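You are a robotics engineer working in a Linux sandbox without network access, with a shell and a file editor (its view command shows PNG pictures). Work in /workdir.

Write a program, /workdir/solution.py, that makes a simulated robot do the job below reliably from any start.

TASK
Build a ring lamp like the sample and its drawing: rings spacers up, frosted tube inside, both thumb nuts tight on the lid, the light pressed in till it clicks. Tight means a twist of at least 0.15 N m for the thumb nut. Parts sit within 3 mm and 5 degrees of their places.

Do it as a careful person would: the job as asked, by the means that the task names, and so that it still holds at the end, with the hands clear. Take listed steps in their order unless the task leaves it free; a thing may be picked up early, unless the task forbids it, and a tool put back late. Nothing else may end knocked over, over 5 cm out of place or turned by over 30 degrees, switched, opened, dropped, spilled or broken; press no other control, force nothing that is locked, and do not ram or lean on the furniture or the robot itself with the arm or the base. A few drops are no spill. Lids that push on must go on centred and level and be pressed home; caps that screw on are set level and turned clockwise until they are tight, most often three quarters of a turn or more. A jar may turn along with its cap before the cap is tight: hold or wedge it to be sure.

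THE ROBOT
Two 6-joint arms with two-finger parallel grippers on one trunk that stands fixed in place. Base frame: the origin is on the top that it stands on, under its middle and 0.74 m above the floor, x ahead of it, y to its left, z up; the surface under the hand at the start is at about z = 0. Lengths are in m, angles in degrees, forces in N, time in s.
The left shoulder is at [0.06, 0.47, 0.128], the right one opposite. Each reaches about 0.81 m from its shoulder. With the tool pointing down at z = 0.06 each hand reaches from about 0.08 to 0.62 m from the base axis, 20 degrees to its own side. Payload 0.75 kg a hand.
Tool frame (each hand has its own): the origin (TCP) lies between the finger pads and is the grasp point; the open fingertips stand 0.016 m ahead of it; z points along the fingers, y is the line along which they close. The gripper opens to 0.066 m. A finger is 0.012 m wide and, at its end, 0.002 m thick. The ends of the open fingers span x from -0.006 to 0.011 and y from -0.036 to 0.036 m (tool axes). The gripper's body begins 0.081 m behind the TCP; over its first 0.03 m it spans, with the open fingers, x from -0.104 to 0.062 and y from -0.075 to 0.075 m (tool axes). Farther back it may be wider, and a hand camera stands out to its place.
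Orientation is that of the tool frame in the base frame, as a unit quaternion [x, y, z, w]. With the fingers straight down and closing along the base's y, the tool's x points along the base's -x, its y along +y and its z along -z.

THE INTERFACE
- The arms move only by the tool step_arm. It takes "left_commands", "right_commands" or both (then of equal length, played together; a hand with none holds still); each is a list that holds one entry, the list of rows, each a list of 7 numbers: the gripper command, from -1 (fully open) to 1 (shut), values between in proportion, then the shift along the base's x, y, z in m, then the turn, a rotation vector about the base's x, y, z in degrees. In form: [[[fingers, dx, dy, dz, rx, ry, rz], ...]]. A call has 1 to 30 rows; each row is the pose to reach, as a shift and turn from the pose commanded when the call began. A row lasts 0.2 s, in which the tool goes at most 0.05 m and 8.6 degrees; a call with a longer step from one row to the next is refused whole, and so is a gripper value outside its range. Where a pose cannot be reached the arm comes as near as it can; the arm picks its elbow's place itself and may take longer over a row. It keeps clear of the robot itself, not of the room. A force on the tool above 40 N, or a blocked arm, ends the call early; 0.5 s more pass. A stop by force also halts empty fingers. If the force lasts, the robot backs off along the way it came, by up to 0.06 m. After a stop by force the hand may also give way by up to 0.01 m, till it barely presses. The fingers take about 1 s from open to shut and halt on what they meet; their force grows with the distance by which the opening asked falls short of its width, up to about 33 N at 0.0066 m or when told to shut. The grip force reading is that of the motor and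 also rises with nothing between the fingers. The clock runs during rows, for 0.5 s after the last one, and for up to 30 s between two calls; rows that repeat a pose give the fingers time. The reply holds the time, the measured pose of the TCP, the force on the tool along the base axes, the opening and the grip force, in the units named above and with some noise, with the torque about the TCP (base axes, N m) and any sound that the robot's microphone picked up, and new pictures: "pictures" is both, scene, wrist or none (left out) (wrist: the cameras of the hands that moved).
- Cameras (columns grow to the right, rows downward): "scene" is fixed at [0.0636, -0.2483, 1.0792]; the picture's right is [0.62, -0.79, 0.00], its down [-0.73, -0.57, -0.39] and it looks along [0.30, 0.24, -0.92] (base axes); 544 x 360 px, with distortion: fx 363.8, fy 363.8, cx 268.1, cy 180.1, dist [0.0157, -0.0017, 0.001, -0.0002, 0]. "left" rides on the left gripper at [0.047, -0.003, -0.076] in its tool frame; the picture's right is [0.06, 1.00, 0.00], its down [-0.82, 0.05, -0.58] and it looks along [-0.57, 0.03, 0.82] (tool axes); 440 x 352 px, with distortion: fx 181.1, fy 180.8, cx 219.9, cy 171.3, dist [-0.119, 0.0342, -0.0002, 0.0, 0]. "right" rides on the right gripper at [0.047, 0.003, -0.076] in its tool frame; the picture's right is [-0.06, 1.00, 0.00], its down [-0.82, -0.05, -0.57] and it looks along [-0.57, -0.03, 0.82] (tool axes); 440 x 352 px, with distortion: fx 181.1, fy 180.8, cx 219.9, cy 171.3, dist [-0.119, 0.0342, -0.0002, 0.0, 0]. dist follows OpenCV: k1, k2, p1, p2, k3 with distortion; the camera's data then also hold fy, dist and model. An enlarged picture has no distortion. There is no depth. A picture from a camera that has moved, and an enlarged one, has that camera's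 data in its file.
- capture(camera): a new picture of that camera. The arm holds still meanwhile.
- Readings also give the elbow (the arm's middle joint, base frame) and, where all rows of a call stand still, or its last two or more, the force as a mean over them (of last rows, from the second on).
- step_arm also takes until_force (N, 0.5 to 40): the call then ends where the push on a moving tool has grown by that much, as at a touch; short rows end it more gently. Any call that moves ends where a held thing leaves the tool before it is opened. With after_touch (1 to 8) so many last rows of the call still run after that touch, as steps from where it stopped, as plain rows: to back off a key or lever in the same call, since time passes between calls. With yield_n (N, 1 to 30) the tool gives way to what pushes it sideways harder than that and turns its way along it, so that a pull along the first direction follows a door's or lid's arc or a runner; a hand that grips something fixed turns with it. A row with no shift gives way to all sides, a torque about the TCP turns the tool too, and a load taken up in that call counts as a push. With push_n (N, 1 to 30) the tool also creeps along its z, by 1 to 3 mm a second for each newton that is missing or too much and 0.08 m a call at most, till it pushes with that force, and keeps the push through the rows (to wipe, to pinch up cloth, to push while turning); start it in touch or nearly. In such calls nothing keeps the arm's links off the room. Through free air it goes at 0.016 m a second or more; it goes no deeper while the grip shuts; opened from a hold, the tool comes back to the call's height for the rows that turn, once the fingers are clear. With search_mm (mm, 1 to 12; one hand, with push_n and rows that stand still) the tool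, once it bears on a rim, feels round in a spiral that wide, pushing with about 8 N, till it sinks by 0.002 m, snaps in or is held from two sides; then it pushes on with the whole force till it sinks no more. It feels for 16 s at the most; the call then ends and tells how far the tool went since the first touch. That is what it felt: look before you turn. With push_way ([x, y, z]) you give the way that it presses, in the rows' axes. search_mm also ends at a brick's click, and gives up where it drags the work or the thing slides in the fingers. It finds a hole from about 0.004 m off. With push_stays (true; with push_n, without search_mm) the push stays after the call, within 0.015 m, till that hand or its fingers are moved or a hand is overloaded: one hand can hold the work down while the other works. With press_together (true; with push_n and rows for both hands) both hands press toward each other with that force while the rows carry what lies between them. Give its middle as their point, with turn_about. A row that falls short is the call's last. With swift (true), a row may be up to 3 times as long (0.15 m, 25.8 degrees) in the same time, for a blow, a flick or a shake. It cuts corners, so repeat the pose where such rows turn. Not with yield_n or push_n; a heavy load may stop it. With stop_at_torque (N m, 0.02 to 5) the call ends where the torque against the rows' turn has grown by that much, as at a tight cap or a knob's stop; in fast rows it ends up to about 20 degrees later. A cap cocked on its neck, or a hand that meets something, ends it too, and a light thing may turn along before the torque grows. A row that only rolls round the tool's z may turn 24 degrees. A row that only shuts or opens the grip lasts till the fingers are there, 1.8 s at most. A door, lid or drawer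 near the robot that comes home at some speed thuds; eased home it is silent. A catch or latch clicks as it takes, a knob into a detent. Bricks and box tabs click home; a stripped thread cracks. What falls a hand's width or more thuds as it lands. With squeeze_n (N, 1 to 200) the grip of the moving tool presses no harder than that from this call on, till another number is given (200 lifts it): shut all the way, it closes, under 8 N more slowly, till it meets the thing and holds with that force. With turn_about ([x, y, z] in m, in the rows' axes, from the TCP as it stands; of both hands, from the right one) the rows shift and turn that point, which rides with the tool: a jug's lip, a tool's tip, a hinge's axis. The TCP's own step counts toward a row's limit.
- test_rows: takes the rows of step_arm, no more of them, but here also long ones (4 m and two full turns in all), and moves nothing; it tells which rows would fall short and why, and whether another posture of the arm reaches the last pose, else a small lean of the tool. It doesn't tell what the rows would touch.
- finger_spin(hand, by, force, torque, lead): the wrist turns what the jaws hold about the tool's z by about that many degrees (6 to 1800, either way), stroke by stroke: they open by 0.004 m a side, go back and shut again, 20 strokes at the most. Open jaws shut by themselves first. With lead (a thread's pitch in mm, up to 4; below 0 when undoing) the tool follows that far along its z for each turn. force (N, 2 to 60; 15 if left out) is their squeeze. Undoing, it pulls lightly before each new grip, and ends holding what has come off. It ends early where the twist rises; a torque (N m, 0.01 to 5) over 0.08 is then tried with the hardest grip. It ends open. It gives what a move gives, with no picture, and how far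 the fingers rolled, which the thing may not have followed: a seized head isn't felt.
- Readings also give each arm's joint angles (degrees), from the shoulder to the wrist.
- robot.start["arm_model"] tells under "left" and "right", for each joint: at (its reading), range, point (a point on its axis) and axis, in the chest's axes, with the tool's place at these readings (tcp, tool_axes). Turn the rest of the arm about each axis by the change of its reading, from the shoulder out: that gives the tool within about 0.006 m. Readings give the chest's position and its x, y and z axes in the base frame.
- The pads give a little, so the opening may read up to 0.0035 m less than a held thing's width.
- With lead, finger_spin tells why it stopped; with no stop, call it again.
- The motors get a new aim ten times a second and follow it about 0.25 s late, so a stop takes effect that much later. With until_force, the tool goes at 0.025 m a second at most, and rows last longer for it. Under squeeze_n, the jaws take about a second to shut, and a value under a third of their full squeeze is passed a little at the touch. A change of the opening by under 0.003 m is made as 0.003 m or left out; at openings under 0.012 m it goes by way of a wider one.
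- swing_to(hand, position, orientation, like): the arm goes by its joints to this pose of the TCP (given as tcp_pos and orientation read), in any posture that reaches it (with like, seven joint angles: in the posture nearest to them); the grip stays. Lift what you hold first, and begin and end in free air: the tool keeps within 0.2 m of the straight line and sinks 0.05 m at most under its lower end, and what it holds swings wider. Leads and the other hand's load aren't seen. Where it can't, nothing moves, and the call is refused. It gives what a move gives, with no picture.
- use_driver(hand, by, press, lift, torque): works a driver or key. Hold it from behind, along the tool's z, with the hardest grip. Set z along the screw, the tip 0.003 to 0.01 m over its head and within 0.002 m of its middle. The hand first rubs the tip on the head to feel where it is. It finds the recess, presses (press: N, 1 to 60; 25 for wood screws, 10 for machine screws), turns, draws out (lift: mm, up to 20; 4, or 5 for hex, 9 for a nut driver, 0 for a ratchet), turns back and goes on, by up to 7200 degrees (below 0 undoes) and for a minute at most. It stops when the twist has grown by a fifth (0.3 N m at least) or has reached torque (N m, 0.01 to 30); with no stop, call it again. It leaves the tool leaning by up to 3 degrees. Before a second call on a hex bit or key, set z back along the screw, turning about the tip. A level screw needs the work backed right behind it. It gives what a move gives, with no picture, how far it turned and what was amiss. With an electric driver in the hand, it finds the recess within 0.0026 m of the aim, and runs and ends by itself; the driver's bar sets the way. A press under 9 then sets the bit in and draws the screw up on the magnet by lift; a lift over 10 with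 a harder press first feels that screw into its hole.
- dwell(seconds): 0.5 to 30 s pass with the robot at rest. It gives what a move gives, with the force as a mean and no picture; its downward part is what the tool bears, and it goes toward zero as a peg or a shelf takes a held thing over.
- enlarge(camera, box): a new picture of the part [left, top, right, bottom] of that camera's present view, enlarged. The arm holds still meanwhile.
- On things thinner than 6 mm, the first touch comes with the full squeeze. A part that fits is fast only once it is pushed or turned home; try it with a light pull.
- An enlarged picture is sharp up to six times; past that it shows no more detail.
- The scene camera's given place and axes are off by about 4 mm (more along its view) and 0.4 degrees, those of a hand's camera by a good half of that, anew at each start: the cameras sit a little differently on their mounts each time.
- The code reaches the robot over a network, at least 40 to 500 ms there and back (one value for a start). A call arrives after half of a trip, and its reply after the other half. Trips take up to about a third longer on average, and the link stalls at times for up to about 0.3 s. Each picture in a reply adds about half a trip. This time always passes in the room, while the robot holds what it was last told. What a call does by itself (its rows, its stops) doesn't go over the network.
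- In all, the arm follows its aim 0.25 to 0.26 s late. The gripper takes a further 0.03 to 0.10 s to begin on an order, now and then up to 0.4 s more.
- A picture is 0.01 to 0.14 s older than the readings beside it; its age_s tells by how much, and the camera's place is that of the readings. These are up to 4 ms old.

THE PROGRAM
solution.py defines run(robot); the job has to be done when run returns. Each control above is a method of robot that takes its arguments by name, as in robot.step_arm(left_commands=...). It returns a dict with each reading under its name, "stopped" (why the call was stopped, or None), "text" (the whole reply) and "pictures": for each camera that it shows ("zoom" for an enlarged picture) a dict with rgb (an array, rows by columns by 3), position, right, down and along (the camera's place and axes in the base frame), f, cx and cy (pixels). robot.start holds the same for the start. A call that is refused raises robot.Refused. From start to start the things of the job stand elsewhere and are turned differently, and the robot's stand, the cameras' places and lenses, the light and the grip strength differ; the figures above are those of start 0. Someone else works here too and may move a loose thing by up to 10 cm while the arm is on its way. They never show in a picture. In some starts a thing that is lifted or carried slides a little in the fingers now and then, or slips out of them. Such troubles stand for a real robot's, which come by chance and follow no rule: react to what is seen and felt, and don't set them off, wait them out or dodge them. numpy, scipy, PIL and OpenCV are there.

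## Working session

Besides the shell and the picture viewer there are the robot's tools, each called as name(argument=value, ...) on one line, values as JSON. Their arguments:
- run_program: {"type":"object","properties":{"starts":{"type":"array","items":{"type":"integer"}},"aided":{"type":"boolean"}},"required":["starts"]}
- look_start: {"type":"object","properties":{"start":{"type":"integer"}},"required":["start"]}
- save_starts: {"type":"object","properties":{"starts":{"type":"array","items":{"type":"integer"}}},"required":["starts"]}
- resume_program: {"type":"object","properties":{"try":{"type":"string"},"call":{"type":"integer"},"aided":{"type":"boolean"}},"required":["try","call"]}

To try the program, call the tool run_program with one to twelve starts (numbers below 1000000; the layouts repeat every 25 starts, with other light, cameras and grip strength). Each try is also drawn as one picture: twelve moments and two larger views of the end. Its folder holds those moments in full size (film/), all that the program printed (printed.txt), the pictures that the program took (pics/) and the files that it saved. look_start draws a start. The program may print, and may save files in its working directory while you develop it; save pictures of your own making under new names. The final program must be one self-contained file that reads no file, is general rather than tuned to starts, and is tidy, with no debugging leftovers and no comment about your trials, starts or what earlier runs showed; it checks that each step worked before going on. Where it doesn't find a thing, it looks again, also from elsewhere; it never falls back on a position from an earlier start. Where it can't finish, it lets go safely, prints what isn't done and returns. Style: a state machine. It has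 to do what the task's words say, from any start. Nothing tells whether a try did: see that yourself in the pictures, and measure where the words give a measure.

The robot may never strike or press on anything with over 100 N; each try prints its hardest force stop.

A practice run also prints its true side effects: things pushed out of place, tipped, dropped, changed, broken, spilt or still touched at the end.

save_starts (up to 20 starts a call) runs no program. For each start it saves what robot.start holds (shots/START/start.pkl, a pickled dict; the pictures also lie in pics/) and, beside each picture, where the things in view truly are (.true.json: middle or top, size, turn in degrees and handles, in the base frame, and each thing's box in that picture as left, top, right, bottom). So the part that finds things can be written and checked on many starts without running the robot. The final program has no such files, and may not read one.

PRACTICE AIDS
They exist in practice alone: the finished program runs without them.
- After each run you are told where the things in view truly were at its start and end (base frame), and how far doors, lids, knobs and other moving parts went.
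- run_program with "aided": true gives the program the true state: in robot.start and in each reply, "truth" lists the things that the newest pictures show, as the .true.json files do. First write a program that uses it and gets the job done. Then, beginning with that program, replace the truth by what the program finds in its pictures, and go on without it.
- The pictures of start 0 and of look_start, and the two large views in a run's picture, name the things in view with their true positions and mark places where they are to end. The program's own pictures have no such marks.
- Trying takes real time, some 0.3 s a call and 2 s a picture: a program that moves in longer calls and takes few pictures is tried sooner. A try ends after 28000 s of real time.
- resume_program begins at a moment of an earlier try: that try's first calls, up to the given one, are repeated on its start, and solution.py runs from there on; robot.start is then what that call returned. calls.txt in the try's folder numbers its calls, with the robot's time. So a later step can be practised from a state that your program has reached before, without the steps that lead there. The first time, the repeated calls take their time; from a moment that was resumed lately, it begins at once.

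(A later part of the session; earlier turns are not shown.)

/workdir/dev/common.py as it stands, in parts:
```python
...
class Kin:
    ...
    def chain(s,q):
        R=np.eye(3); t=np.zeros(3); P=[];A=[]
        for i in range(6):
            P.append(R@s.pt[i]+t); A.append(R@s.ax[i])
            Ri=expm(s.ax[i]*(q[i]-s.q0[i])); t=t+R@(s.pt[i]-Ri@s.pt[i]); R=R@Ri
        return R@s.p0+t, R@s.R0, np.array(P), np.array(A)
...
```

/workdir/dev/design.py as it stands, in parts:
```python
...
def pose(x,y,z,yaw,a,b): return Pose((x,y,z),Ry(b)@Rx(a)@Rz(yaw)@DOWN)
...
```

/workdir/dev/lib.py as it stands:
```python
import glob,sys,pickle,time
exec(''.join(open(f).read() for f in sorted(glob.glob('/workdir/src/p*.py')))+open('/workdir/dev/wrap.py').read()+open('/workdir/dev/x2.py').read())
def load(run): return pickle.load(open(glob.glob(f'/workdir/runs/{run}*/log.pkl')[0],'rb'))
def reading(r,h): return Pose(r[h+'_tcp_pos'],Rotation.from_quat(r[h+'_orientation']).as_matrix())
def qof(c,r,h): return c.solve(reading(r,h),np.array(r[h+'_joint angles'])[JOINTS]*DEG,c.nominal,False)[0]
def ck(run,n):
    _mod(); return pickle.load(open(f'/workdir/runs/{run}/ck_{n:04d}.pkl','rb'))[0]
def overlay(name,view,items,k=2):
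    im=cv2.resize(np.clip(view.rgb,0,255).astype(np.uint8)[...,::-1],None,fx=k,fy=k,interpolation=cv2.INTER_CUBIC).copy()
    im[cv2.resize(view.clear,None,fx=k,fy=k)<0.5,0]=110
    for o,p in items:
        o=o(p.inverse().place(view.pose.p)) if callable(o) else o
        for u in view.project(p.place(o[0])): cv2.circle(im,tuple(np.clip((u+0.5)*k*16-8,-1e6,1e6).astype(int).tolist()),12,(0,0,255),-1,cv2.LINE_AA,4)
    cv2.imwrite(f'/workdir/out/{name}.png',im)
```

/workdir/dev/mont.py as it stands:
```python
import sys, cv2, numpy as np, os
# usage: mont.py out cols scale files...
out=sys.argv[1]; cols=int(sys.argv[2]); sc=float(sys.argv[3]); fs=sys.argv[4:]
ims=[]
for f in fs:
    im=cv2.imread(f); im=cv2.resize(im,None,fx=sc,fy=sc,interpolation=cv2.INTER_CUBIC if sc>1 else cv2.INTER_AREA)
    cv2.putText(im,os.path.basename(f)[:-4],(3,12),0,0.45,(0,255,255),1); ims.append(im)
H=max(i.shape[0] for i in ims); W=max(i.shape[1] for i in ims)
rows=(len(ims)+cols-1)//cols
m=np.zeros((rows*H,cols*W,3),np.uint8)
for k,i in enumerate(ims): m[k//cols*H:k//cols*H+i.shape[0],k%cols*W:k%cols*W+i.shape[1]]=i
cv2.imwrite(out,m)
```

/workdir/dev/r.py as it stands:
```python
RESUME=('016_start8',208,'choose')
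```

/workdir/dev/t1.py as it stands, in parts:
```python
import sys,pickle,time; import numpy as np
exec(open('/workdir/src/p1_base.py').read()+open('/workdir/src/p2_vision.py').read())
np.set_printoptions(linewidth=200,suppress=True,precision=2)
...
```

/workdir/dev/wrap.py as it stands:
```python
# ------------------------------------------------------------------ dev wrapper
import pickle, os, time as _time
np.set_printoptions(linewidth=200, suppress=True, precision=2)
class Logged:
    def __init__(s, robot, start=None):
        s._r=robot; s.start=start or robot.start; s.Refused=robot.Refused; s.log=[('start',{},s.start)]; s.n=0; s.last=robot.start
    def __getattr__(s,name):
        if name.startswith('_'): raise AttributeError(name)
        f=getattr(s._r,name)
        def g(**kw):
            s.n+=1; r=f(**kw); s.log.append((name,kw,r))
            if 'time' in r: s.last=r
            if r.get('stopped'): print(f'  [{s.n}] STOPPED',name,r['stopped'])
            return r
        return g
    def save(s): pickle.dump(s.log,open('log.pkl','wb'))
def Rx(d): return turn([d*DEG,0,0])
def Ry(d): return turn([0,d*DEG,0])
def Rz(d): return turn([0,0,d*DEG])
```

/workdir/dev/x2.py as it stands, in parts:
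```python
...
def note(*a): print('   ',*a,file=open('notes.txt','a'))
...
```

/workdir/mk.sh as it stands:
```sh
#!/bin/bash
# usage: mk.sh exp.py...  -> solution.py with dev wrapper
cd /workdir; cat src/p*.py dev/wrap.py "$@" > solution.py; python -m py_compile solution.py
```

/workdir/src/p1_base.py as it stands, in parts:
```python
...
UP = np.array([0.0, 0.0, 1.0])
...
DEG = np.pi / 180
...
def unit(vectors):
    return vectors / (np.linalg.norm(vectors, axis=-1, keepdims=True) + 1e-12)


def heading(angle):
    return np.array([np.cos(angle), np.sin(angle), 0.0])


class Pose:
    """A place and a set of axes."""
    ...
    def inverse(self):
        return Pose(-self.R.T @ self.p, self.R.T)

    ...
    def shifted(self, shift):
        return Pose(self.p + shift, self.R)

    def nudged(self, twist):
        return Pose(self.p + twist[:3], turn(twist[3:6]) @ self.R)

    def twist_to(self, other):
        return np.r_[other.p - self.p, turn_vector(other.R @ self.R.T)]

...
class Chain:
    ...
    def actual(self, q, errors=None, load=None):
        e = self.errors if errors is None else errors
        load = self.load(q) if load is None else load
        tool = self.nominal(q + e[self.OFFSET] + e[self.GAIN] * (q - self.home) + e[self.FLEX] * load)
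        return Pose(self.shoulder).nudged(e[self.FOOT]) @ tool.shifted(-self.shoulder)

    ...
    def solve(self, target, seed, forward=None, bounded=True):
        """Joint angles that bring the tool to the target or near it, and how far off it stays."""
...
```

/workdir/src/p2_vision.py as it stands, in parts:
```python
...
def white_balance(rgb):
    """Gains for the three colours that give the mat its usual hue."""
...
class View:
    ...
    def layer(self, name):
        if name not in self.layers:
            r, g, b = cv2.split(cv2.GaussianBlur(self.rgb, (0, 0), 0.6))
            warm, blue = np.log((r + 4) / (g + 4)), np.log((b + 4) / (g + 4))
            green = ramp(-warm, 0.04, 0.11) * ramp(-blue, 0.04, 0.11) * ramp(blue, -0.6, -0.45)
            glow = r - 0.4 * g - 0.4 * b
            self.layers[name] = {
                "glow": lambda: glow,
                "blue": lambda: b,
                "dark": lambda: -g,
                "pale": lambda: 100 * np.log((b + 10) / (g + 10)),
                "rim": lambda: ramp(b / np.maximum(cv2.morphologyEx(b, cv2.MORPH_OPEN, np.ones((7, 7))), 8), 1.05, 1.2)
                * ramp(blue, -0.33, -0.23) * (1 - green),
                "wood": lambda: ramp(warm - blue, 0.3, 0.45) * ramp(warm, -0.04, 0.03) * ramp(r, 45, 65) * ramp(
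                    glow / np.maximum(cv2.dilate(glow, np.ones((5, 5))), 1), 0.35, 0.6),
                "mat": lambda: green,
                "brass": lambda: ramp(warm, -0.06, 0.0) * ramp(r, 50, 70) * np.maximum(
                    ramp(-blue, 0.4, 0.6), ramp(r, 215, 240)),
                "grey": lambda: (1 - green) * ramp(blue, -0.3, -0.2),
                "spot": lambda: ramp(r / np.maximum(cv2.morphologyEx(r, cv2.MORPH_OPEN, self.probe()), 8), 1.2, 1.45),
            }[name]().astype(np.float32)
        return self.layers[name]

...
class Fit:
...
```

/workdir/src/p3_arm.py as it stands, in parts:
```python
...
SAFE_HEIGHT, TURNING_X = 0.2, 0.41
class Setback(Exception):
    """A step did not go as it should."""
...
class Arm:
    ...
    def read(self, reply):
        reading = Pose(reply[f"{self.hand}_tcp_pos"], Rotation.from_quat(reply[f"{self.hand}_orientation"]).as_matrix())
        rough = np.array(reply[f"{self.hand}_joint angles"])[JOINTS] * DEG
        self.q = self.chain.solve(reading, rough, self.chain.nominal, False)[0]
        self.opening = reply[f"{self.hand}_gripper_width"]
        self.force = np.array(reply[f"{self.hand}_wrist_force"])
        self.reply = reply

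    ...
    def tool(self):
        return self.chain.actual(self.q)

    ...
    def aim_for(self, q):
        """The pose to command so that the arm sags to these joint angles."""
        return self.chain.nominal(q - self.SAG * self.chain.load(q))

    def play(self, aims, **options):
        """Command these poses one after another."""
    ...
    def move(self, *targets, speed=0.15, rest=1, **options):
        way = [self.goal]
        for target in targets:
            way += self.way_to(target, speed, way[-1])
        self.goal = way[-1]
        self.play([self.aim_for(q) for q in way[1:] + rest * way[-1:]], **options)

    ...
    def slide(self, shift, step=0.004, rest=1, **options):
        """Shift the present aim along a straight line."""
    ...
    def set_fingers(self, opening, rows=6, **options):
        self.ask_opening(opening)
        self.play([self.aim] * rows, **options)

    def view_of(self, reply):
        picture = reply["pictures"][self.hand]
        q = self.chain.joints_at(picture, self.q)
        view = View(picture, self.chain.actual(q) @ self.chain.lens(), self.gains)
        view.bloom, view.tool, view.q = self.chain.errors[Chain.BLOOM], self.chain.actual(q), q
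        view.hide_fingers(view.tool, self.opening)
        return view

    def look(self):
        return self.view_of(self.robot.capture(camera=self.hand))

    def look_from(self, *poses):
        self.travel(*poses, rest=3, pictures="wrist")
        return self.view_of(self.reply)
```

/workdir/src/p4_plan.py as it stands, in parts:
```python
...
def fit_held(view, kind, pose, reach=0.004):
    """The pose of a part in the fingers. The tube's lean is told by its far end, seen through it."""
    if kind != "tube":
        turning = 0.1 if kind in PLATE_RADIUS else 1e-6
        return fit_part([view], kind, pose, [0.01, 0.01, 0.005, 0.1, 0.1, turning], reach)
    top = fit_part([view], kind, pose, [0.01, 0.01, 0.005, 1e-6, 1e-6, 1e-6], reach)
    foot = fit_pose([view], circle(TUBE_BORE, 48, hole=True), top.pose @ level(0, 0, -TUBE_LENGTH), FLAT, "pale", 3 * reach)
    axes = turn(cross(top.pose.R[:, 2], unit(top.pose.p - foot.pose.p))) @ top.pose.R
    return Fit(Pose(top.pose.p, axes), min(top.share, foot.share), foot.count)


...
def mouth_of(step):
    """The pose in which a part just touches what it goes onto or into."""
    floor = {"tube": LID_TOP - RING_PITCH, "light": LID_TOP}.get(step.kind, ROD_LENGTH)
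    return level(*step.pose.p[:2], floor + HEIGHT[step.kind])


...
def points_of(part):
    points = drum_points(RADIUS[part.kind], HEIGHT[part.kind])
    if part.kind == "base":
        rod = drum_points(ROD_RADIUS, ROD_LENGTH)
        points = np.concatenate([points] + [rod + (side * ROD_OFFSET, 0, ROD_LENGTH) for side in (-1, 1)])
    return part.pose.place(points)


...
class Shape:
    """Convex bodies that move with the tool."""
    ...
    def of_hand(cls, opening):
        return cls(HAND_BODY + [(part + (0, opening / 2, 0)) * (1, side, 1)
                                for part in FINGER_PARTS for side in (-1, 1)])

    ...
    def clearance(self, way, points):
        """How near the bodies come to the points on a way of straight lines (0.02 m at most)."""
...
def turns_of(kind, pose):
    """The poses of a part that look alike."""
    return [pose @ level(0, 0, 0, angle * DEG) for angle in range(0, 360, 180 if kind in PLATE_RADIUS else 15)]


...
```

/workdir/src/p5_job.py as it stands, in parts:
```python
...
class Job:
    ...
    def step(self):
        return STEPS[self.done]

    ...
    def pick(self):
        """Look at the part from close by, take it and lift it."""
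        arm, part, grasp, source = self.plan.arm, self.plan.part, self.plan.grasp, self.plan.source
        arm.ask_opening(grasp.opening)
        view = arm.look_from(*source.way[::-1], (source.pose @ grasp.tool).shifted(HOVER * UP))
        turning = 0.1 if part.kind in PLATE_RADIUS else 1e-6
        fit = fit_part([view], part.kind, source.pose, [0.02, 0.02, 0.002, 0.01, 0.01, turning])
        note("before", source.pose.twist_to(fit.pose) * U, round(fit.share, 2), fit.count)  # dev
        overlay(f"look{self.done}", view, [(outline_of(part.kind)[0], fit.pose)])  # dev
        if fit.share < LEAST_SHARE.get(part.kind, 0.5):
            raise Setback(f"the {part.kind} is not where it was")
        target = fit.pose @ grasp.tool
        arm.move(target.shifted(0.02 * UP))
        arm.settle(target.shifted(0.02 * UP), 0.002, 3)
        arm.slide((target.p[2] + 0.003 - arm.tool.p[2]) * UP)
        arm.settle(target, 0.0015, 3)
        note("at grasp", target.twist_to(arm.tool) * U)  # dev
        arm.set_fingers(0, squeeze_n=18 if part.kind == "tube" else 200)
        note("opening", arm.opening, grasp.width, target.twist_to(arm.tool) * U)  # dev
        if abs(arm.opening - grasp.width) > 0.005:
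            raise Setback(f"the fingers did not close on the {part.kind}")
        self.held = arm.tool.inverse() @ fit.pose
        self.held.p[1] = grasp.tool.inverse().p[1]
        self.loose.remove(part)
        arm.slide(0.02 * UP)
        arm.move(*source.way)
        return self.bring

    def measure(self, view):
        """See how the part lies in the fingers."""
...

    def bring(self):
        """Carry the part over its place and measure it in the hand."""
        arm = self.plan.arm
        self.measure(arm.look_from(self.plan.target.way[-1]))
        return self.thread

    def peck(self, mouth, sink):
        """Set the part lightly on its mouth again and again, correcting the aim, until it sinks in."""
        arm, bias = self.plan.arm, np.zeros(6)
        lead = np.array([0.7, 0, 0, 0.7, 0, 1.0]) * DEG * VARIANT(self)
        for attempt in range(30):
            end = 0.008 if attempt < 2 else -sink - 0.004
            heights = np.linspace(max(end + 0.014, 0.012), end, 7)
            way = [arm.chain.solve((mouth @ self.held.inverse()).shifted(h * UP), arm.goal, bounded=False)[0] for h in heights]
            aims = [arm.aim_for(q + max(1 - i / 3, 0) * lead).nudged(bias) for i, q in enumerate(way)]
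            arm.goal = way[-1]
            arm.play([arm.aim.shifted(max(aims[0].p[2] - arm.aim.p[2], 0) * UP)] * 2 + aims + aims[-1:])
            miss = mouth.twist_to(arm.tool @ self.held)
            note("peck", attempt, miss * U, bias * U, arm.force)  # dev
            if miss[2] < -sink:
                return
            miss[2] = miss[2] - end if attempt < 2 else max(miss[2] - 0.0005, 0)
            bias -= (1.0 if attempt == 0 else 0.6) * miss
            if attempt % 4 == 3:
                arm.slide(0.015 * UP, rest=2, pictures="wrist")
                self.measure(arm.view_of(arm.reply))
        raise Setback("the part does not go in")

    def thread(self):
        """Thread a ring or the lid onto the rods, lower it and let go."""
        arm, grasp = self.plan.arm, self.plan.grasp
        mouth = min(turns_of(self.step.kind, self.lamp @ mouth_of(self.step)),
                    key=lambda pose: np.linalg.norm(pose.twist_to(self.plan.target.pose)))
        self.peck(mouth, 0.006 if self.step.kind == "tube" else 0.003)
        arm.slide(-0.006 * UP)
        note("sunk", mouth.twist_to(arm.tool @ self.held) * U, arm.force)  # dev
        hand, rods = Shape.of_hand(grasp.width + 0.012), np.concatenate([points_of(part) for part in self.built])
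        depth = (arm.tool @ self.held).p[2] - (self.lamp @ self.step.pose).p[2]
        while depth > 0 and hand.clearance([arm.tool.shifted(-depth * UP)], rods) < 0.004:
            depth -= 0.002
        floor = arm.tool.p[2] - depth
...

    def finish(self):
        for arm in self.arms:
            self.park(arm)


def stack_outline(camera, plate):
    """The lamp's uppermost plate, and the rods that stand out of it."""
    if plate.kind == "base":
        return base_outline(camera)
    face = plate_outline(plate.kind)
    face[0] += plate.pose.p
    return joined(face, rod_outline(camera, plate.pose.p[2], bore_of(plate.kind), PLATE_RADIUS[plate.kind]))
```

```bash
cd /workdir; head -60 runs/018_start8/notes.txt | cut -c1-150; python dev/mont.py out/z.png 2 0.7 $(ls runs/018_start8/o*look9*.jpg runs/018_start8/o*held*.jpg runs/018_start8/o*lamp9_1*.jpg| head -4)
```

```text
[208] t=604 step 8 choose
    plan right tube [ 0.    4.   -1.14] [ 110.4  -110.4    29.58] [0.   0.07 0.62]
[210] t=612 step 8 inspect
    lamp [ 0.45  0.76  0.    0.   -0.    0.95] 0.73 210
    top [ 0.02  0.05 -0.05  0.02 -0.13  0.01] 0.75 179
[212] t=623 step 8 pick
    before [-0.05 -0.16  1.25  0.   -0.01 -0.  ] 0.93 89
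    at grasp [ 0.28  0.88  0.49  0.03 -0.17  0.12]
    opening 0.047 0.0478 [-0.93 -0.42 -0.72 -0.13  0.24 -0.16]
[221] t=643 step 8 bring
    in hand [-0.6   0.06  0.25 -1.04  0.22 -0.01] 0.54 26
[223] t=654 step 8 thread
    peck 0 [ 0.39  2.37  1.99 -0.55  0.42 -0.1 ] [0. 0. 0. 0. 0. 0.] [ 7.5 12.5  4.6]
    peck 1 [ 0.3   0.18 10.53  0.2  -0.2  -0.17] [-0.39 -2.37  6.01  0.55 -0.42  0.1 ] [ 7.  11.5  4.4]
    peck 2 [ -0.61   0.82 -11.61  -0.09   0.18   0.4 ] [-0.57 -2.48  4.5   0.43 -0.3   0.2 ] [ 7.3 12.   3. ]
    sunk [ -0.32   1.13 -16.82  -0.18   0.16   0.22] [ 8.3 11.   3.7]
    lower [ -0.57   0.63 -54.43   0.05   0.01   0.21] [6.4 9.6 2.3] 28.6
    lower [ -0.57   2.25 -55.1    3.06  -1.33  -0.03] [ 1.7  3.4 12.5] 27.7
    lower [ -0.94   3.31 -75.85   3.65  -1.8   -0.01] [-1.1 -0.1 13.4] 6.9
    lower [ -0.97   2.93 -83.66   3.49  -1.78  -0.02] [ 0.4  3.6 11. ] -0.9
[233] t=674 step 9 choose
    plan left lid [30.3  0.   8. ] [127.28 127.28   0.  ] [0.   0.09 0.16]
[235] t=682 step 9 inspect
    lamp [-0.67 -1.31  0.   -0.   -0.    0.69] 0.42 124
    top [-0.16 -0.03  0.56 -0.34 -0.3  -0.  ] 0.43 100
[237] t=692 step 9 pick
    before [-0.02 -0.05  0.15 -0.08  0.13 -0.24] 0.73 95
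    at grasp [ 0.5  -0.22  0.72 -0.   -0.08 -0.05]
    opening 0.0318 0.033100000000000004 [ 0.2  -0.22  0.23  0.01  0.08 -0.05]
[246] t=714 step 9 bring
    in hand [-3.71 -0.61  0.13  0.29  0.28 -1.65] 0.68 71
[248] t=722 step 9 thread
    peck 0 [ 0.93  1.26 18.5  -0.94 -0.8  -0.21] [0. 0. 0. 0. 0. 0.] [1.  1.1 5.9]
    peck 1 [ 1.81 -0.7  15.54 -0.61 -0.45  0.02] [ -0.93  -1.26 -10.5    0.94   0.8    0.21] [ 2.4  0.  12.1]
```

View /workdir/out/z.png

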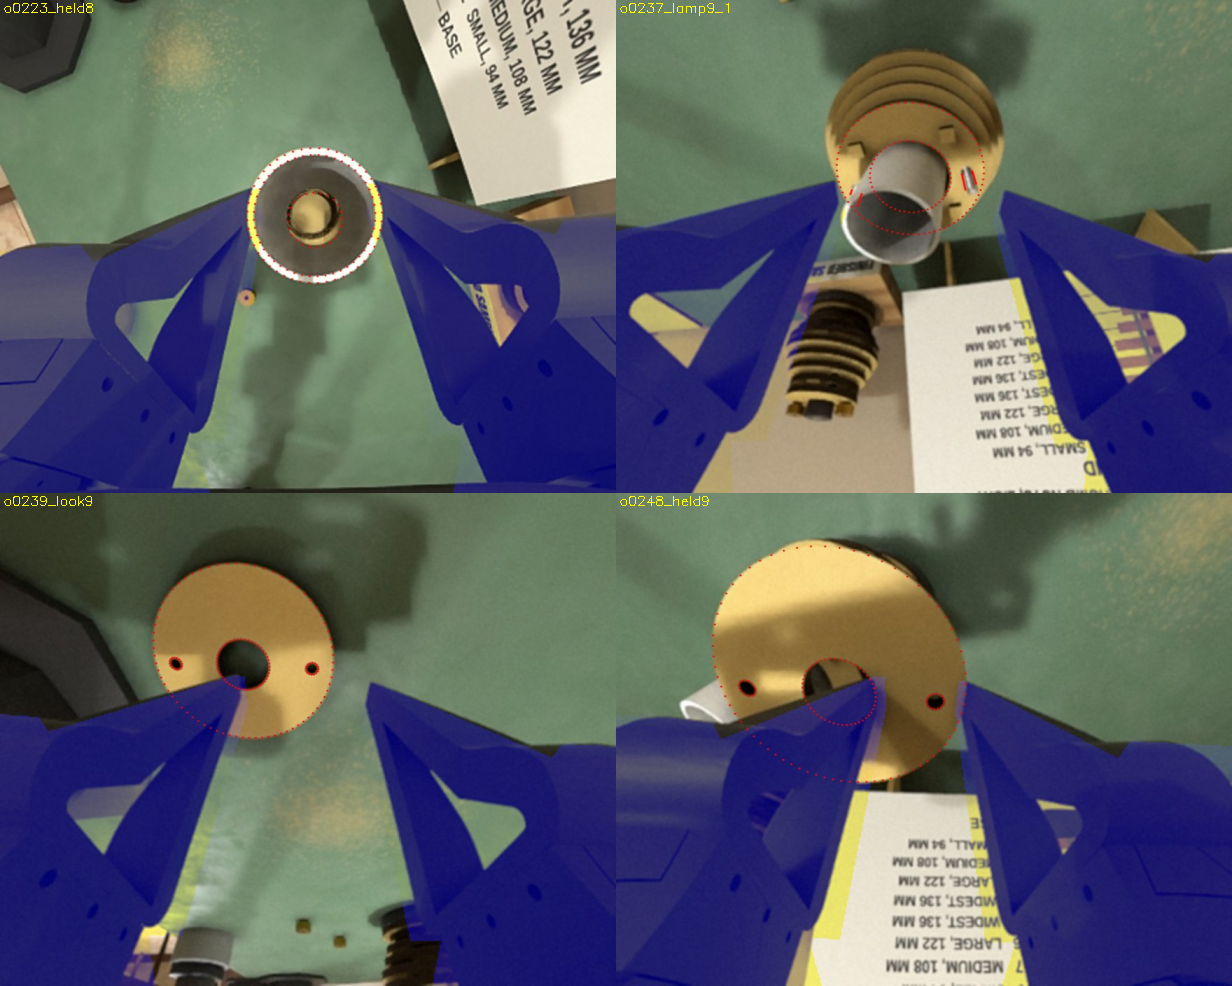

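```bash
cd /workdir; python - <<'E'
s=open('src/p5_job.py').read()
a=s.index('    def bring(self):'); b=s.index('    def finish(self):')
s=s[:a]+'''    def bring(self):
        """Carry the part over its place and measure it in the hand, the tube against the bare mat."""
        arm, over = self.plan.arm, self.plan.target.way[-1]
        if self.step.kind == "tube":
            self.measure(arm.look_from(over.shifted(0.11 * unit((arm.chain.shoulder - over.p) * (1, 1, 0)))))
            arm.move(over)
        else:
            self.measure(arm.look_from(over))
        return {"nut": self.screw, "light": self.press}.get(self.step.kind, self.insert)

    def mouth(self):
        """Where the present part meets the lamp, turned as planned."""
        return min(turns_of(self.step.kind, self.lamp @ mouth_of(self.step)),
                   key=lambda pose: np.linalg.norm(pose.twist_to(self.plan.target.pose)))

    def stroke(self, mouth, end, lift=0.0):
        """Lower the held part to this height over its mouth, after lifting it if asked. Returns how it then lies."""
        arm = self.plan.arm
        target = mouth @ self.held.inverse()
        start = arm.chain.actual(arm.goal).p[2] - target.p[2] + lift
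        aims = [arm.aim.shifted(lift * UP)] * 2 if lift else []
        for height in np.linspace(start, end, int(abs(start - end) / 0.003) + 2)[0 if lift else 1:]:
            arm.goal = arm.chain.solve(target.shifted(height * UP), arm.goal, bounded=False)[0]
            aims.append(arm.aim_for(arm.goal).nudged(self.bias))
        arm.play(aims + aims[-1:])
        miss = mouth.twist_to(arm.tool @ self.held)
        note("stroke", round(end * 1e3, 1), round(lift * 1e3), miss * U, self.bias * U, arm.force)  # dev
        return miss

    def take_aim(self, mouth):
        """Learn in free air by how much the arm misses when it comes down."""
        self.bias = np.zeros(6)
        for gain, lift in ((0.9, 0), (0.6, 0.014)):
            self.bias -= gain * (self.stroke(mouth, 0.009, lift) - (0, 0, 0.009, 0, 0, 0))

    def insert(self):
        """Work a ring, the tube or the lid in by light strokes, lower it as far as the hand can follow and let go."""
        arm, kind, mouth = self.plan.arm, self.step.kind, self.mouth()
        opening = self.plan.grasp.width + 0.012
        hand, lamp = Shape.of_hand(opening), np.concatenate([points_of(part) for part in self.built])
        floor = self.step.pose.p[2] - mouth_of(self.step).p[2]
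        while hand.clearance([mouth.shifted(floor * UP) @ self.held.inverse()], lamp) < 0.003:
            floor += 0.001
        self.take_aim(mouth)
        deepest, lift, balks, guess = 0.0, 0.0, 0, mouth
        while deepest > floor + 0.003:
            stride = 0.008 if deepest == 0 else 0.012 if kind == "tube" else 0.02
            miss = self.stroke(guess, max(deepest - stride, floor - 0.001), lift)
            if kind == "tube" or miss[2] > -0.003:
                self.bias -= 0.6 * miss * (1, 1, 0, 1, 1, 1)
            if miss[2] < deepest - 0.003:
                deepest, lift = miss[2], 0.0
                continue
            if deepest < 0 and deepest < floor + 0.007:
                break
            balks, lift = balks + 1, 0.02
            if balks > 24:
                raise Setback(f"the {kind} does not go in")
            if deepest == 0:
                self.bias[2] -= max(miss[2] - 0.0005, 0)
            if balks % 3 == 0:
                arm.slide(lift * UP, rest=2, pictures="wrist")
                self.measure(arm.view_of(arm.reply))
                lift = 0.0
            guess = mouth.nudged(search_offset(balks))
        self.measure(arm.look())  # dev
        arm.set_fingers(opening)
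        self.held = None
        arm.slide((SAFE_HEIGHT - arm.tool.p[2]) * UP, step=0.015)
        self.done += 1
        return self.choose if self.done < 10 else self.finish

    screw = press = None

'''+s[b:]
s=s.replace('''def stack_outline(''','''def search_offset(count):
    """A small shift and turn, wider the more tries have failed."""
    size = np.clip((count - 2) / 10, 0, 1)
    return size * np.r_[0.0012 * heading(2.4 * count), 0, 0, 1.0 * DEG * np.sin(1.7 * count)]


def stack_outline(''')
s=s.replace('squeeze_n=18 if','squeeze_n=25 if')
open('src/p5_job.py','w').write(s)
E
./mk.sh dev/x2.py dev/r.py
```

```text
(no output)
```

resume_program(try="016_start8", call=208, aided=true)

```text
start 8: the program ran to its end; ended at 654 s after 15 calls; force stops 0; side effects: rl tube is still touched; picture: runs/019_start8/film.png
truly, at the start (base frame, m): lamp base middle [0.368, 0.035, 0.078], turned -92.0 degrees; frosted tube middle [0.41, -0.469, 0.055], turned -96.0 degrees; lamp lid middle [0.236, 0.474, 0.005], turned -13.0 degrees; small lamp ring middle [0.189, -0.142, 0.007], turned -75.0 degrees; medium lamp ring middle [0.275, 0.33, 0.007], turned -130.0 degrees; large lamp ring middle [0.452, -0.139, 0.007], turned -71.0 degrees; widest lamp ring middle [0.43, 0.2, 0.007], turned -20.0 degrees; widest lamp ring middle [0.259, -0.305, 0.007], turned -95.0 degrees; large lamp ring middle [0.44, 0.404, 0.007], turned -41.0 degrees; medium lamp ring middle [0.548, -0.32, 0.007], turned -108.0 degrees; small lamp ring middle [0.22, 0.175, 0.007], turned -161.0 degrees; thumb nut middle [0.192, 0.061, 0.008], turned -129.0 degrees; thumb nut middle [0.24, -0.044, 0.008], turned -79.0 degrees; lamp light middle [0.477, -0.015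, 0.018], turned -75.0 degrees
truly, at the end (base frame, m): lamp base middle [0.368, 0.035, 0.078], turned -92.0 degrees; frosted tube middle [0.309, -0.064, 0.213], turned 97.0 degrees; lamp lid middle [0.236, 0.474, 0.005], turned -13.0 degrees; small lamp ring middle [0.369, 0.035, 0.131], turned -92.0 degrees; medium lamp ring middle [0.368, 0.035, 0.047], turned -92.0 degrees; large lamp ring middle [0.369, 0.036, 0.103], turned -92.0 degrees; widest lamp ring middle [0.368, 0.035, 0.075], turned -93.0 degrees; widest lamp ring middle [0.369, 0.036, 0.089], turned -92.0 degrees; large lamp ring middle [0.368, 0.036, 0.061], turned -92.0 degrees; medium lamp ring middle [0.368, 0.035, 0.117], turned -91.0 degrees; small lamp ring middle [0.369, 0.036, 0.033], turned -93.0 degrees; thumb nut middle [0.192, 0.061, 0.008], turned -129.0 degrees; thumb nut middle [0.24, -0.044, 0.008], turned -79.0 degrees; lamp light middle [0.477, -0.015, 0.018], turned -75.0 degrees
Traceback (most recent call last):
  File "solution.py", line 1380, in run
    job.run(getattr(job,RESUME[2] if len(RESUME)>2 else name))
    ~~~~~~~^^^^^^^^^^^^^^^^^^^^^^^^^^^^^^^^^^^^^^^^^^^^^^^^^^^
  File "solution.py", line 1091, in run
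    state = state()
  File "solution.py", line 1240, in bring
    self.measure(arm.look_from(over.shifted(0.11 * unit((arm.chain.shoulder - over.p) * (1, 1, 0)))))
    ~~~~~~~~~~~~^^^^^^^^^^^^^^^^^^^^^^^^^^^^^^^^^^^^^^^^^^^^^^^^^^^^^^^^^^^^^^^^^^^^^^^^^^^^^^^^^^^^^
  File "solution.py", line 1233, in measure
    raise Setback(f"the {kind} is not seen in the fingers")
<run_path>.Setback: the tube is not seen in the fingers

cpu 4
```

```bash
cd /workdir; head -60 runs/019_start8/notes.txt | cut -c1-150; python dev/mont.py out/z.png 3 0.55 $(ls runs/019_start8/o*held*.jpg runs/019_start8/o*lamp9_*.jpg| head -6)
```

```text
[208] t=604 step 8 choose
    plan right tube [ 0.    4.   -1.14] [ 110.4  -110.4    29.58] [0.   0.07 0.62]
[210] t=612 step 8 inspect
    lamp [ 0.6  0.7  0.   0.  -0.   0.4] 0.75 218
    top [-0.15 -0.11  0.38 -0.09 -0.08  0.  ] 0.75 180
[212] t=623 step 8 pick
    before [ 0.06  0.14  1.27  0.02 -0.01  0.  ] 1.0 96
    at grasp [ 0.77  0.27  0.47  0.14 -0.11  0.2 ]
    opening 0.0467 0.0478 [-0.74 -0.03 -0.34 -0.06  0.45  0.05]
[221] t=643 step 8 bring
    in hand [-0.56  0.02  0.36  0.   -0.   -0.  ] 0.0 0ls: cannot access 'runs/019_start8/o*lamp9_*.jpg': No such file or directory
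```

View /workdir/out/z.png

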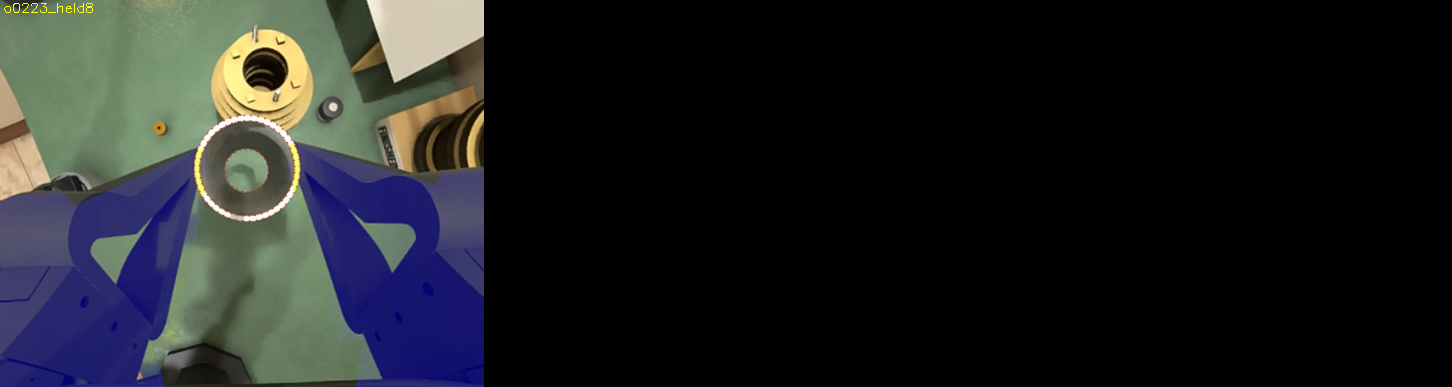

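```bash
cd /workdir; python - <<'E'
__name__='x'; exec(open('/workdir/dev/lib.py').read())
for run in ('019_start8','018_start8'):
    log=load(run); P=[l[2]['pictures']['right'] for l in log[1:] if 'right' in l[2].get('pictures',{})]
    im=P[3]['rgb']*white_balance(P[0]['rgb']); 
    print(im[155,186:262:3].round().astype(int).T); print(im[112:200:3,224].round().astype(int).T)
    cv2.imwrite(f'out/t{run}.png',cv2.resize(im[100:210,170:280,::-1].clip(0,255).astype(np.uint8),None,fx=5,fy=5,interpolation=cv2.INTER_CUBIC))
E
python dev/mont.py out/z.png 2 1 out/t019_start8.png out/t018_start8.png
```

```text
[[115 101  89  87  84  88 108 111 108 102  96  94  93  93  92 130 134 134 136 132  66  65  63  66  67  77]
 [110  98  89  85  84  88 120 131 126 120 115 111 110 109 110 154 161 161 163 151  66  66  63  65  66  73]
 [ 96  85  77  76  74  77  99 104  99  94  89  86  86  85  84 124 128 129 129 125  55  55  53  54  55  61]]
[[ 92  89  78  66  62  62  64  58 140 140 138 135 134  97  94  94 108 123 129 130 130  83  88  86  90  98  98 105 214 262]
 [ 88  85  75  65  62  62  64  63 161 165 165 162 160 116 110 112 127 144 152 154 153  89  87  85  88  94  93  99 208 255]
 [ 75  73  65  56  52  51  54  51 133 133 132 129 128  90  86  85 100 116 123 125 124  73  76  75  76  81  79  83 196 250]]
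[[115 104  93  93  87  90  81  73 148 159 166 189 213 219 215 163 109  32  46  90  78  73  73  77  77  84]
 [107  99  89  88  83  84  73  59 123 132 140 160 184 188 185 138  92  22  35  72  68  66  64  68  70  76]
 [ 93  84  77  76  71  71  58  33  77  81  84  97 115 118 115  87  59   6  16  41  51  50  50  52  57  61]]
[[ 94  97 106  78  78  77  78  78 111 173 180 188 203 219 220 217 214 211 133  68 224  98  89  88  88  90  92  96  93 262]
 [ 89  91 100  72  71  70  71  70  91 147 152 161 174 187 189 188 183 181 113  52 191  82  81  80  82  83  85  89  87 255]
 [ 77  79  89  62  58  56  57  53  52  93  92  98 107 117 118 116 115 114  73  23 122  50  66  67  68  69  71  74  75 245]]
```

View /workdir/out/z.png

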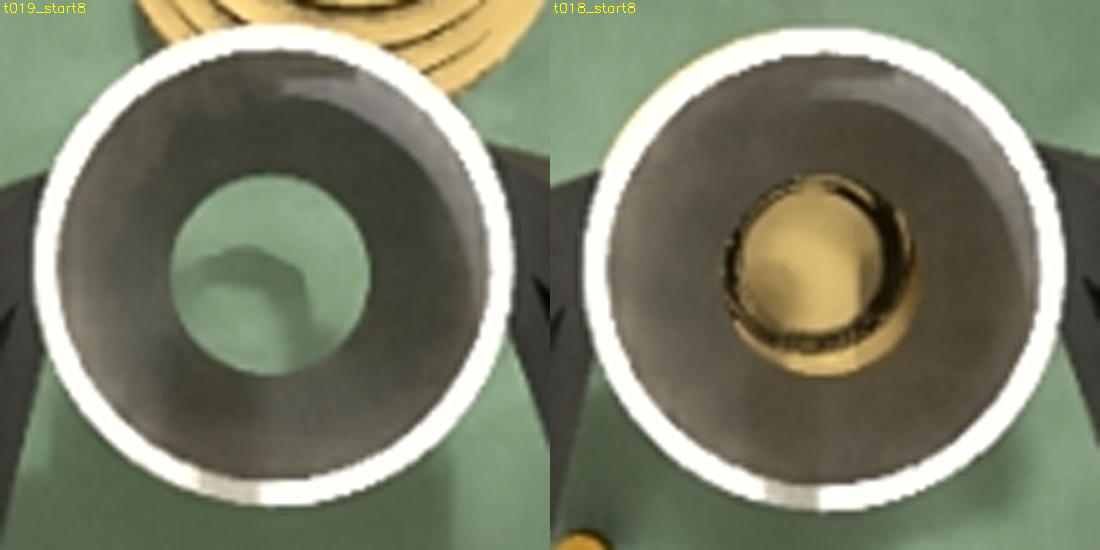

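```bash
cd /workdir; python - <<'E'
s=open('src/p2_vision.py').read()
s=s.replace('''                "pale": lambda: 100 * np.log((b + 10) / (g + 10)),
''','')
open('src/p2_vision.py','w').write(s)
s=open('src/p4_plan.py').read()
s=s.replace('FLAT, "pale", 3 * reach)','FLAT, "dark", 3 * reach)')
s=s.replace('''    return Fit(Pose(top.pose.p, axes), min(top.share, foot.share), foot.count)
''','''    note("foot", round(foot.share, 2))  # dev
    return Fit(Pose(top.pose.p, axes), top.share, top.count) if foot.share > 0.85 else top
''')
open('src/p4_plan.py','w').write(s)
E
./mk.sh dev/x2.py dev/r.py
```

```text
(no output)
```

resume_program(try="016_start8", call=208, aided=true)

```text
start 8: the program ran to its end; ended at 753 s after 57 calls; force stops 0; side effects: rl tube is still touched; picture: runs/020_start8/film.png
truly, at the start (base frame, m): lamp base middle [0.368, 0.035, 0.078], turned -92.0 degrees; frosted tube middle [0.41, -0.469, 0.055], turned -96.0 degrees; lamp lid middle [0.236, 0.474, 0.005], turned -13.0 degrees; small lamp ring middle [0.189, -0.142, 0.007], turned -75.0 degrees; medium lamp ring middle [0.275, 0.33, 0.007], turned -130.0 degrees; large lamp ring middle [0.452, -0.139, 0.007], turned -71.0 degrees; widest lamp ring middle [0.43, 0.2, 0.007], turned -20.0 degrees; widest lamp ring middle [0.259, -0.305, 0.007], turned -95.0 degrees; large lamp ring middle [0.44, 0.404, 0.007], turned -41.0 degrees; medium lamp ring middle [0.548, -0.32, 0.007], turned -108.0 degrees; small lamp ring middle [0.22, 0.175, 0.007], turned -161.0 degrees; thumb nut middle [0.192, 0.061, 0.008], turned -129.0 degrees; thumb nut middle [0.24, -0.044, 0.008], turned -79.0 degrees; lamp light middle [0.477, -0.015, 0.018], turned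 -75.0 degrees
truly, at the end (base frame, m): lamp base middle [0.368, 0.035, 0.078], turned -92.0 degrees; frosted tube middle [0.37, 0.036, 0.132], turned 89.0 degrees; lamp lid middle [0.236, 0.474, 0.005], turned -13.0 degrees; small lamp ring middle [0.369, 0.035, 0.131], turned -93.0 degrees; medium lamp ring middle [0.368, 0.035, 0.047], turned -92.0 degrees; large lamp ring middle [0.369, 0.035, 0.103], turned -92.0 degrees; widest lamp ring middle [0.368, 0.035, 0.075], turned -93.0 degrees; widest lamp ring middle [0.369, 0.035, 0.089], turned -92.0 degrees; large lamp ring middle [0.368, 0.036, 0.061], turned -92.0 degrees; medium lamp ring middle [0.369, 0.035, 0.117], turned -92.0 degrees; small lamp ring middle [0.369, 0.036, 0.033], turned -93.0 degrees; thumb nut middle [0.192, 0.061, 0.008], turned -129.0 degrees; thumb nut middle [0.24, -0.044, 0.008], turned -79.0 degrees
Traceback (most recent call last):
  File "solution.py", line 1380, in run
    job.run(getattr(job,RESUME[2] if len(RESUME)>2 else name))
    ~~~~~~~^^^^^^^^^^^^^^^^^^^^^^^^^^^^^^^^^^^^^^^^^^^^^^^^^^^
  File "solution.py", line 1091, in run
    state = state()
  File "solution.py", line 1293, in insert
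    raise Setback(f"the {kind} does not go in")
<run_path>.Setback: the tube does not go in

cpu 5
```

```bash
cd /workdir; head -60 runs/020_start8/notes.txt | cut -c1-150; python dev/mont.py out/z.png 3 0.55 $(ls runs/020_start8/o*held*.jpg runs/020_start8/o*lamp9_*.jpg| head -6)
```

```text
[208] t=604 step 8 choose
    plan right tube [ 0.    4.   -1.14] [ 110.4  -110.4    29.58] [0.   0.07 0.62]
[210] t=612 step 8 inspect
    lamp [ 0.63  0.65  0.    0.   -0.    0.88] 0.75 216
    top [-0.14 -0.09  0.37 -0.11 -0.03 -0.  ] 0.74 177
[212] t=623 step 8 pick
    before [ 0.05  0.13  1.33 -0.01 -0.    0.  ] 1.0 96
    at grasp [ 0.08  0.38  1.11  0.22 -0.21  0.21]
    opening 0.0467 0.0478 [-0.63  0.18 -0.49  0.13  0.12  0.04]
[221] t=642 step 8 bring
    foot 0.88
    in hand [-0.59 -0.    0.25  0.04  0.36 -0.  ] 0.89 59
[224] t=656 step 8 insert
    stroke 9.0 0 [ 3.5  -0.94  3.34 -0.44  0.12 -0.45] [0. 0. 0. 0. 0. 0.] [ 8.1 12.2  4. ]
    stroke 9.0 14 [ 0.2   0.81 11.22  0.12 -0.04  0.11] [-3.15  0.85  5.1   0.4  -0.11  0.41] [ 7.5 11.1  5.1]
    stroke -8.0 0 [-0.31  0.74 -9.83 -0.19  0.15  0.21] [-3.27  0.36  3.76  0.33 -0.09  0.34] [ 7.6 11.4  3.7]
    stroke -21.8 0 [ -0.18   1.05 -24.45  -0.21   0.13   0.28] [-3.08 -0.08  3.76  0.44 -0.17  0.21] [ 7.1 11.3  1.3]
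    stroke -36.4 0 [ -0.92  -0.1  -37.63   0.22   0.03  -0.03] [-2.98 -0.71  3.76  0.57 -0.25  0.05] [7.2 9.1 1.9]
    stroke -49.6 0 [ -0.56  -0.49 -49.74   0.2   -0.08  -0.24] [-2.43 -0.65  3.76  0.44 -0.27  0.06] [6.6 9.  2.1]
    stroke -61.7 0 [ -1.1   -0.39 -55.64   0.25  -0.21  -0.11] [-2.09 -0.36  3.76  0.32 -0.22  0.2 ] [3.7 5.9 2.3]
    stroke -67.6 0 [ -0.82  -0.1  -59.62   0.47  -0.38   0.02] [-1.43 -0.12  3.76  0.16 -0.09  0.27] [3.  4.7 2.3]
    stroke -71.6 0 [ -0.72   0.01 -60.32   0.4   -0.29   0.04] [-0.94 -0.06  3.76 -0.12  0.13  0.25] [-1.5 -3.  -0.3]
    stroke -71.6 20 [ -0.1    1.27 -54.97   0.91  -0.37   0.03] [-0.51 -0.06  3.76 -0.36  0.31  0.23] [-2.2 -3.1  4. ]
    stroke -71.6 20 [ -0.79   0.44 -55.25   0.04   0.17   0.17] [-0.45 -0.82  3.76 -0.9   0.53  0.21] [1.8 2.  4.7]
    foot 0.17
    in hand [-0.04 -0.19  0.04  0.   -0.   -0.  ] 0.86 57
    stroke -71.6 0 [  0.31   1.12 -55.06   0.55  -0.01  -0.04] [ 0.03 -1.09  3.76 -0.93  0.42  0.11] [3.3 5.8 8.5]
    stroke -71.6 20 [  0.31   0.08 -55.21   0.11  -0.01  -0.23] [-0.16 -1.76  3.76 -1.26  0.43  0.13] [2.  3.1 5.9]
    stroke -71.6 20 [ -0.36   1.66 -55.4   -0.01  -0.04   0.14] [-0.35 -1.81  3.76 -1.32  0.43  0.27] [3.9 5.3 8.6]
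    foot 0.42
    in hand [ 0.04  0.07  0.34  0.   -0.    0.  ] 0.92 60
    stroke -71.6 0 [ -0.17  -0.14 -55.08  -0.16  -0.06   0.21] [-0.13 -2.81  3.76 -1.32  0.46  0.19] [3.9 6.3 7.5]
    stroke -71.6 20 [  0.28   0.92 -55.04   0.3   -0.28   0.12] [-0.03 -2.72  3.76 -1.22  0.5   0.06] [3.9 6.9 7.7]
    stroke -71.6 20 [ -1.4   -0.1  -55.08  -0.23   0.17   0.16] [-0.19 -3.27  3.76 -1.4   0.66 -0.01] [2.1 3.3 6.2]
    foot 0.29
    in hand [ 0.01  0.25  0.03  0.   -0.   -0.  ] 0.89 58
    stroke -71.6 0 [  0.5    0.05 -55.04  -0.02   0.13  -0.22] [ 0.65 -3.21  3.76 -1.26  0.56 -0.11] [2.6 5.9 8. ]
    stroke -71.6 20 [ -0.36   0.7  -55.02   0.26  -0.22   0.07] [ 0.35 -3.24  3.76 -1.25  0.49  0.03] [4.2 6.5 8.8]
    stroke -71.6 20 [ -1.1   -1.85 -55.17  -0.31   0.01  -0.09] [ 0.57 -3.66  3.76 -1.41  0.62 -0.02] [1.6 3.6 7.4]
    foot 0.4
    in hand [-0.02  0.1  -0.07  0.   -0.    0.  ] 0.92 60
    stroke -71.6 0 [ -0.05   0.58 -55.31  -0.12  -0.19   0.25] [ 1.23 -2.55  3.76 -1.22  0.62  0.04] [3.1 6.6 8.2]
    stroke -71.6 20 [ -0.24   0.81 -54.98   0.23   0.25  -0.11] [ 1.26 -2.9   3.76 -1.15  0.73 -0.11] [2.7 6.1 8.3]
    stroke -71.6 20 [  1.76  -0.44 -55.1    0.15   0.09  -0.15] [ 1.4  -3.38  3.76 -1.29  0.58 -0.04] [ 3.1  5.4 10.2]
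    foot 0.35
    in hand [-0.01  0.13  0.31  0.   -0.   -0.  ] 0.98 63
    stroke -71.6 0 [  0.01   0.67 -55.18   0.16   0.04   0.21] [ 0.35 -3.12  3.76 -1.38  0.53  0.05] [3.1 6.4 8.2]
    stroke -71.6 20 [ -0.98  -0.96 -55.11  -0.24   0.12  -0.05] [ 0.34 -3.52  3.76 -1.48  0.5  -0.08] [1.5 3.6 6. ]
    stroke -71.6 20 [  0.89  -0.08 -55.39   0.08  -0.26   0.13] [ 0.93 -2.94  3.76 -1.34  0.43 -0.05] [3.5 6.5 9.3]
    foot 0.4
    in hand [-0.01  0.08  0.16  0.   -0.    0.  ] 0.88 56
    stroke -71.6 0 [ -0.94   0.59 -54.93   0.09  -0.17  -0.04] [ 0.39 -2.89  3.76 -1.39  0.58 -0.12] [2.4 6.7 7.6]
    stroke -71.6 20 [ -0.93  -1.18 -55.08  -0.59   0.     0.1 ] [ 0.96 -3.25  3.76 -1.44  0.69 -0.1 ] [0.5 1.8 5.2]
    stroke -71.6 20 [  0.92   0.45 -55.09   0.41  -0.06  -0.07] [ 1.52 -2.54  3.76 -1.09  0.68 -0.16] [3.8 6.9 7.7]
    foot 0.48
    in hand [ 0.01  0.08  0.11  0.   -0.   -0.  ] 0.94 60
    stroke -71.6 0 [ -1.17   0.09 -55.03  -0.12   0.08   0.29] [ 0.97 -2.81  3.76 -1.33  0.72 -0.12] [0.4 1.2 7. ]
    stroke -71.6 20 [  0.18  -1.08 -59.89  -0.67   0.37  -0.1 ] [ 1.67 -2.86  3.76 -1.26  0.67 -0.29] [2.3 3.5 2.7]
    stroke -71.6 20 [ -0.04   1.82 -55.29   0.18   0.07   0.08] [ 1.56 -2.22  3.76 -0.86  0.45 -0.23] [3.6 6.1 8.1]
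    foot 0.4ls: cannot access 'runs/020_start8/o*lamp9_*.jpg': No such file or directory
```

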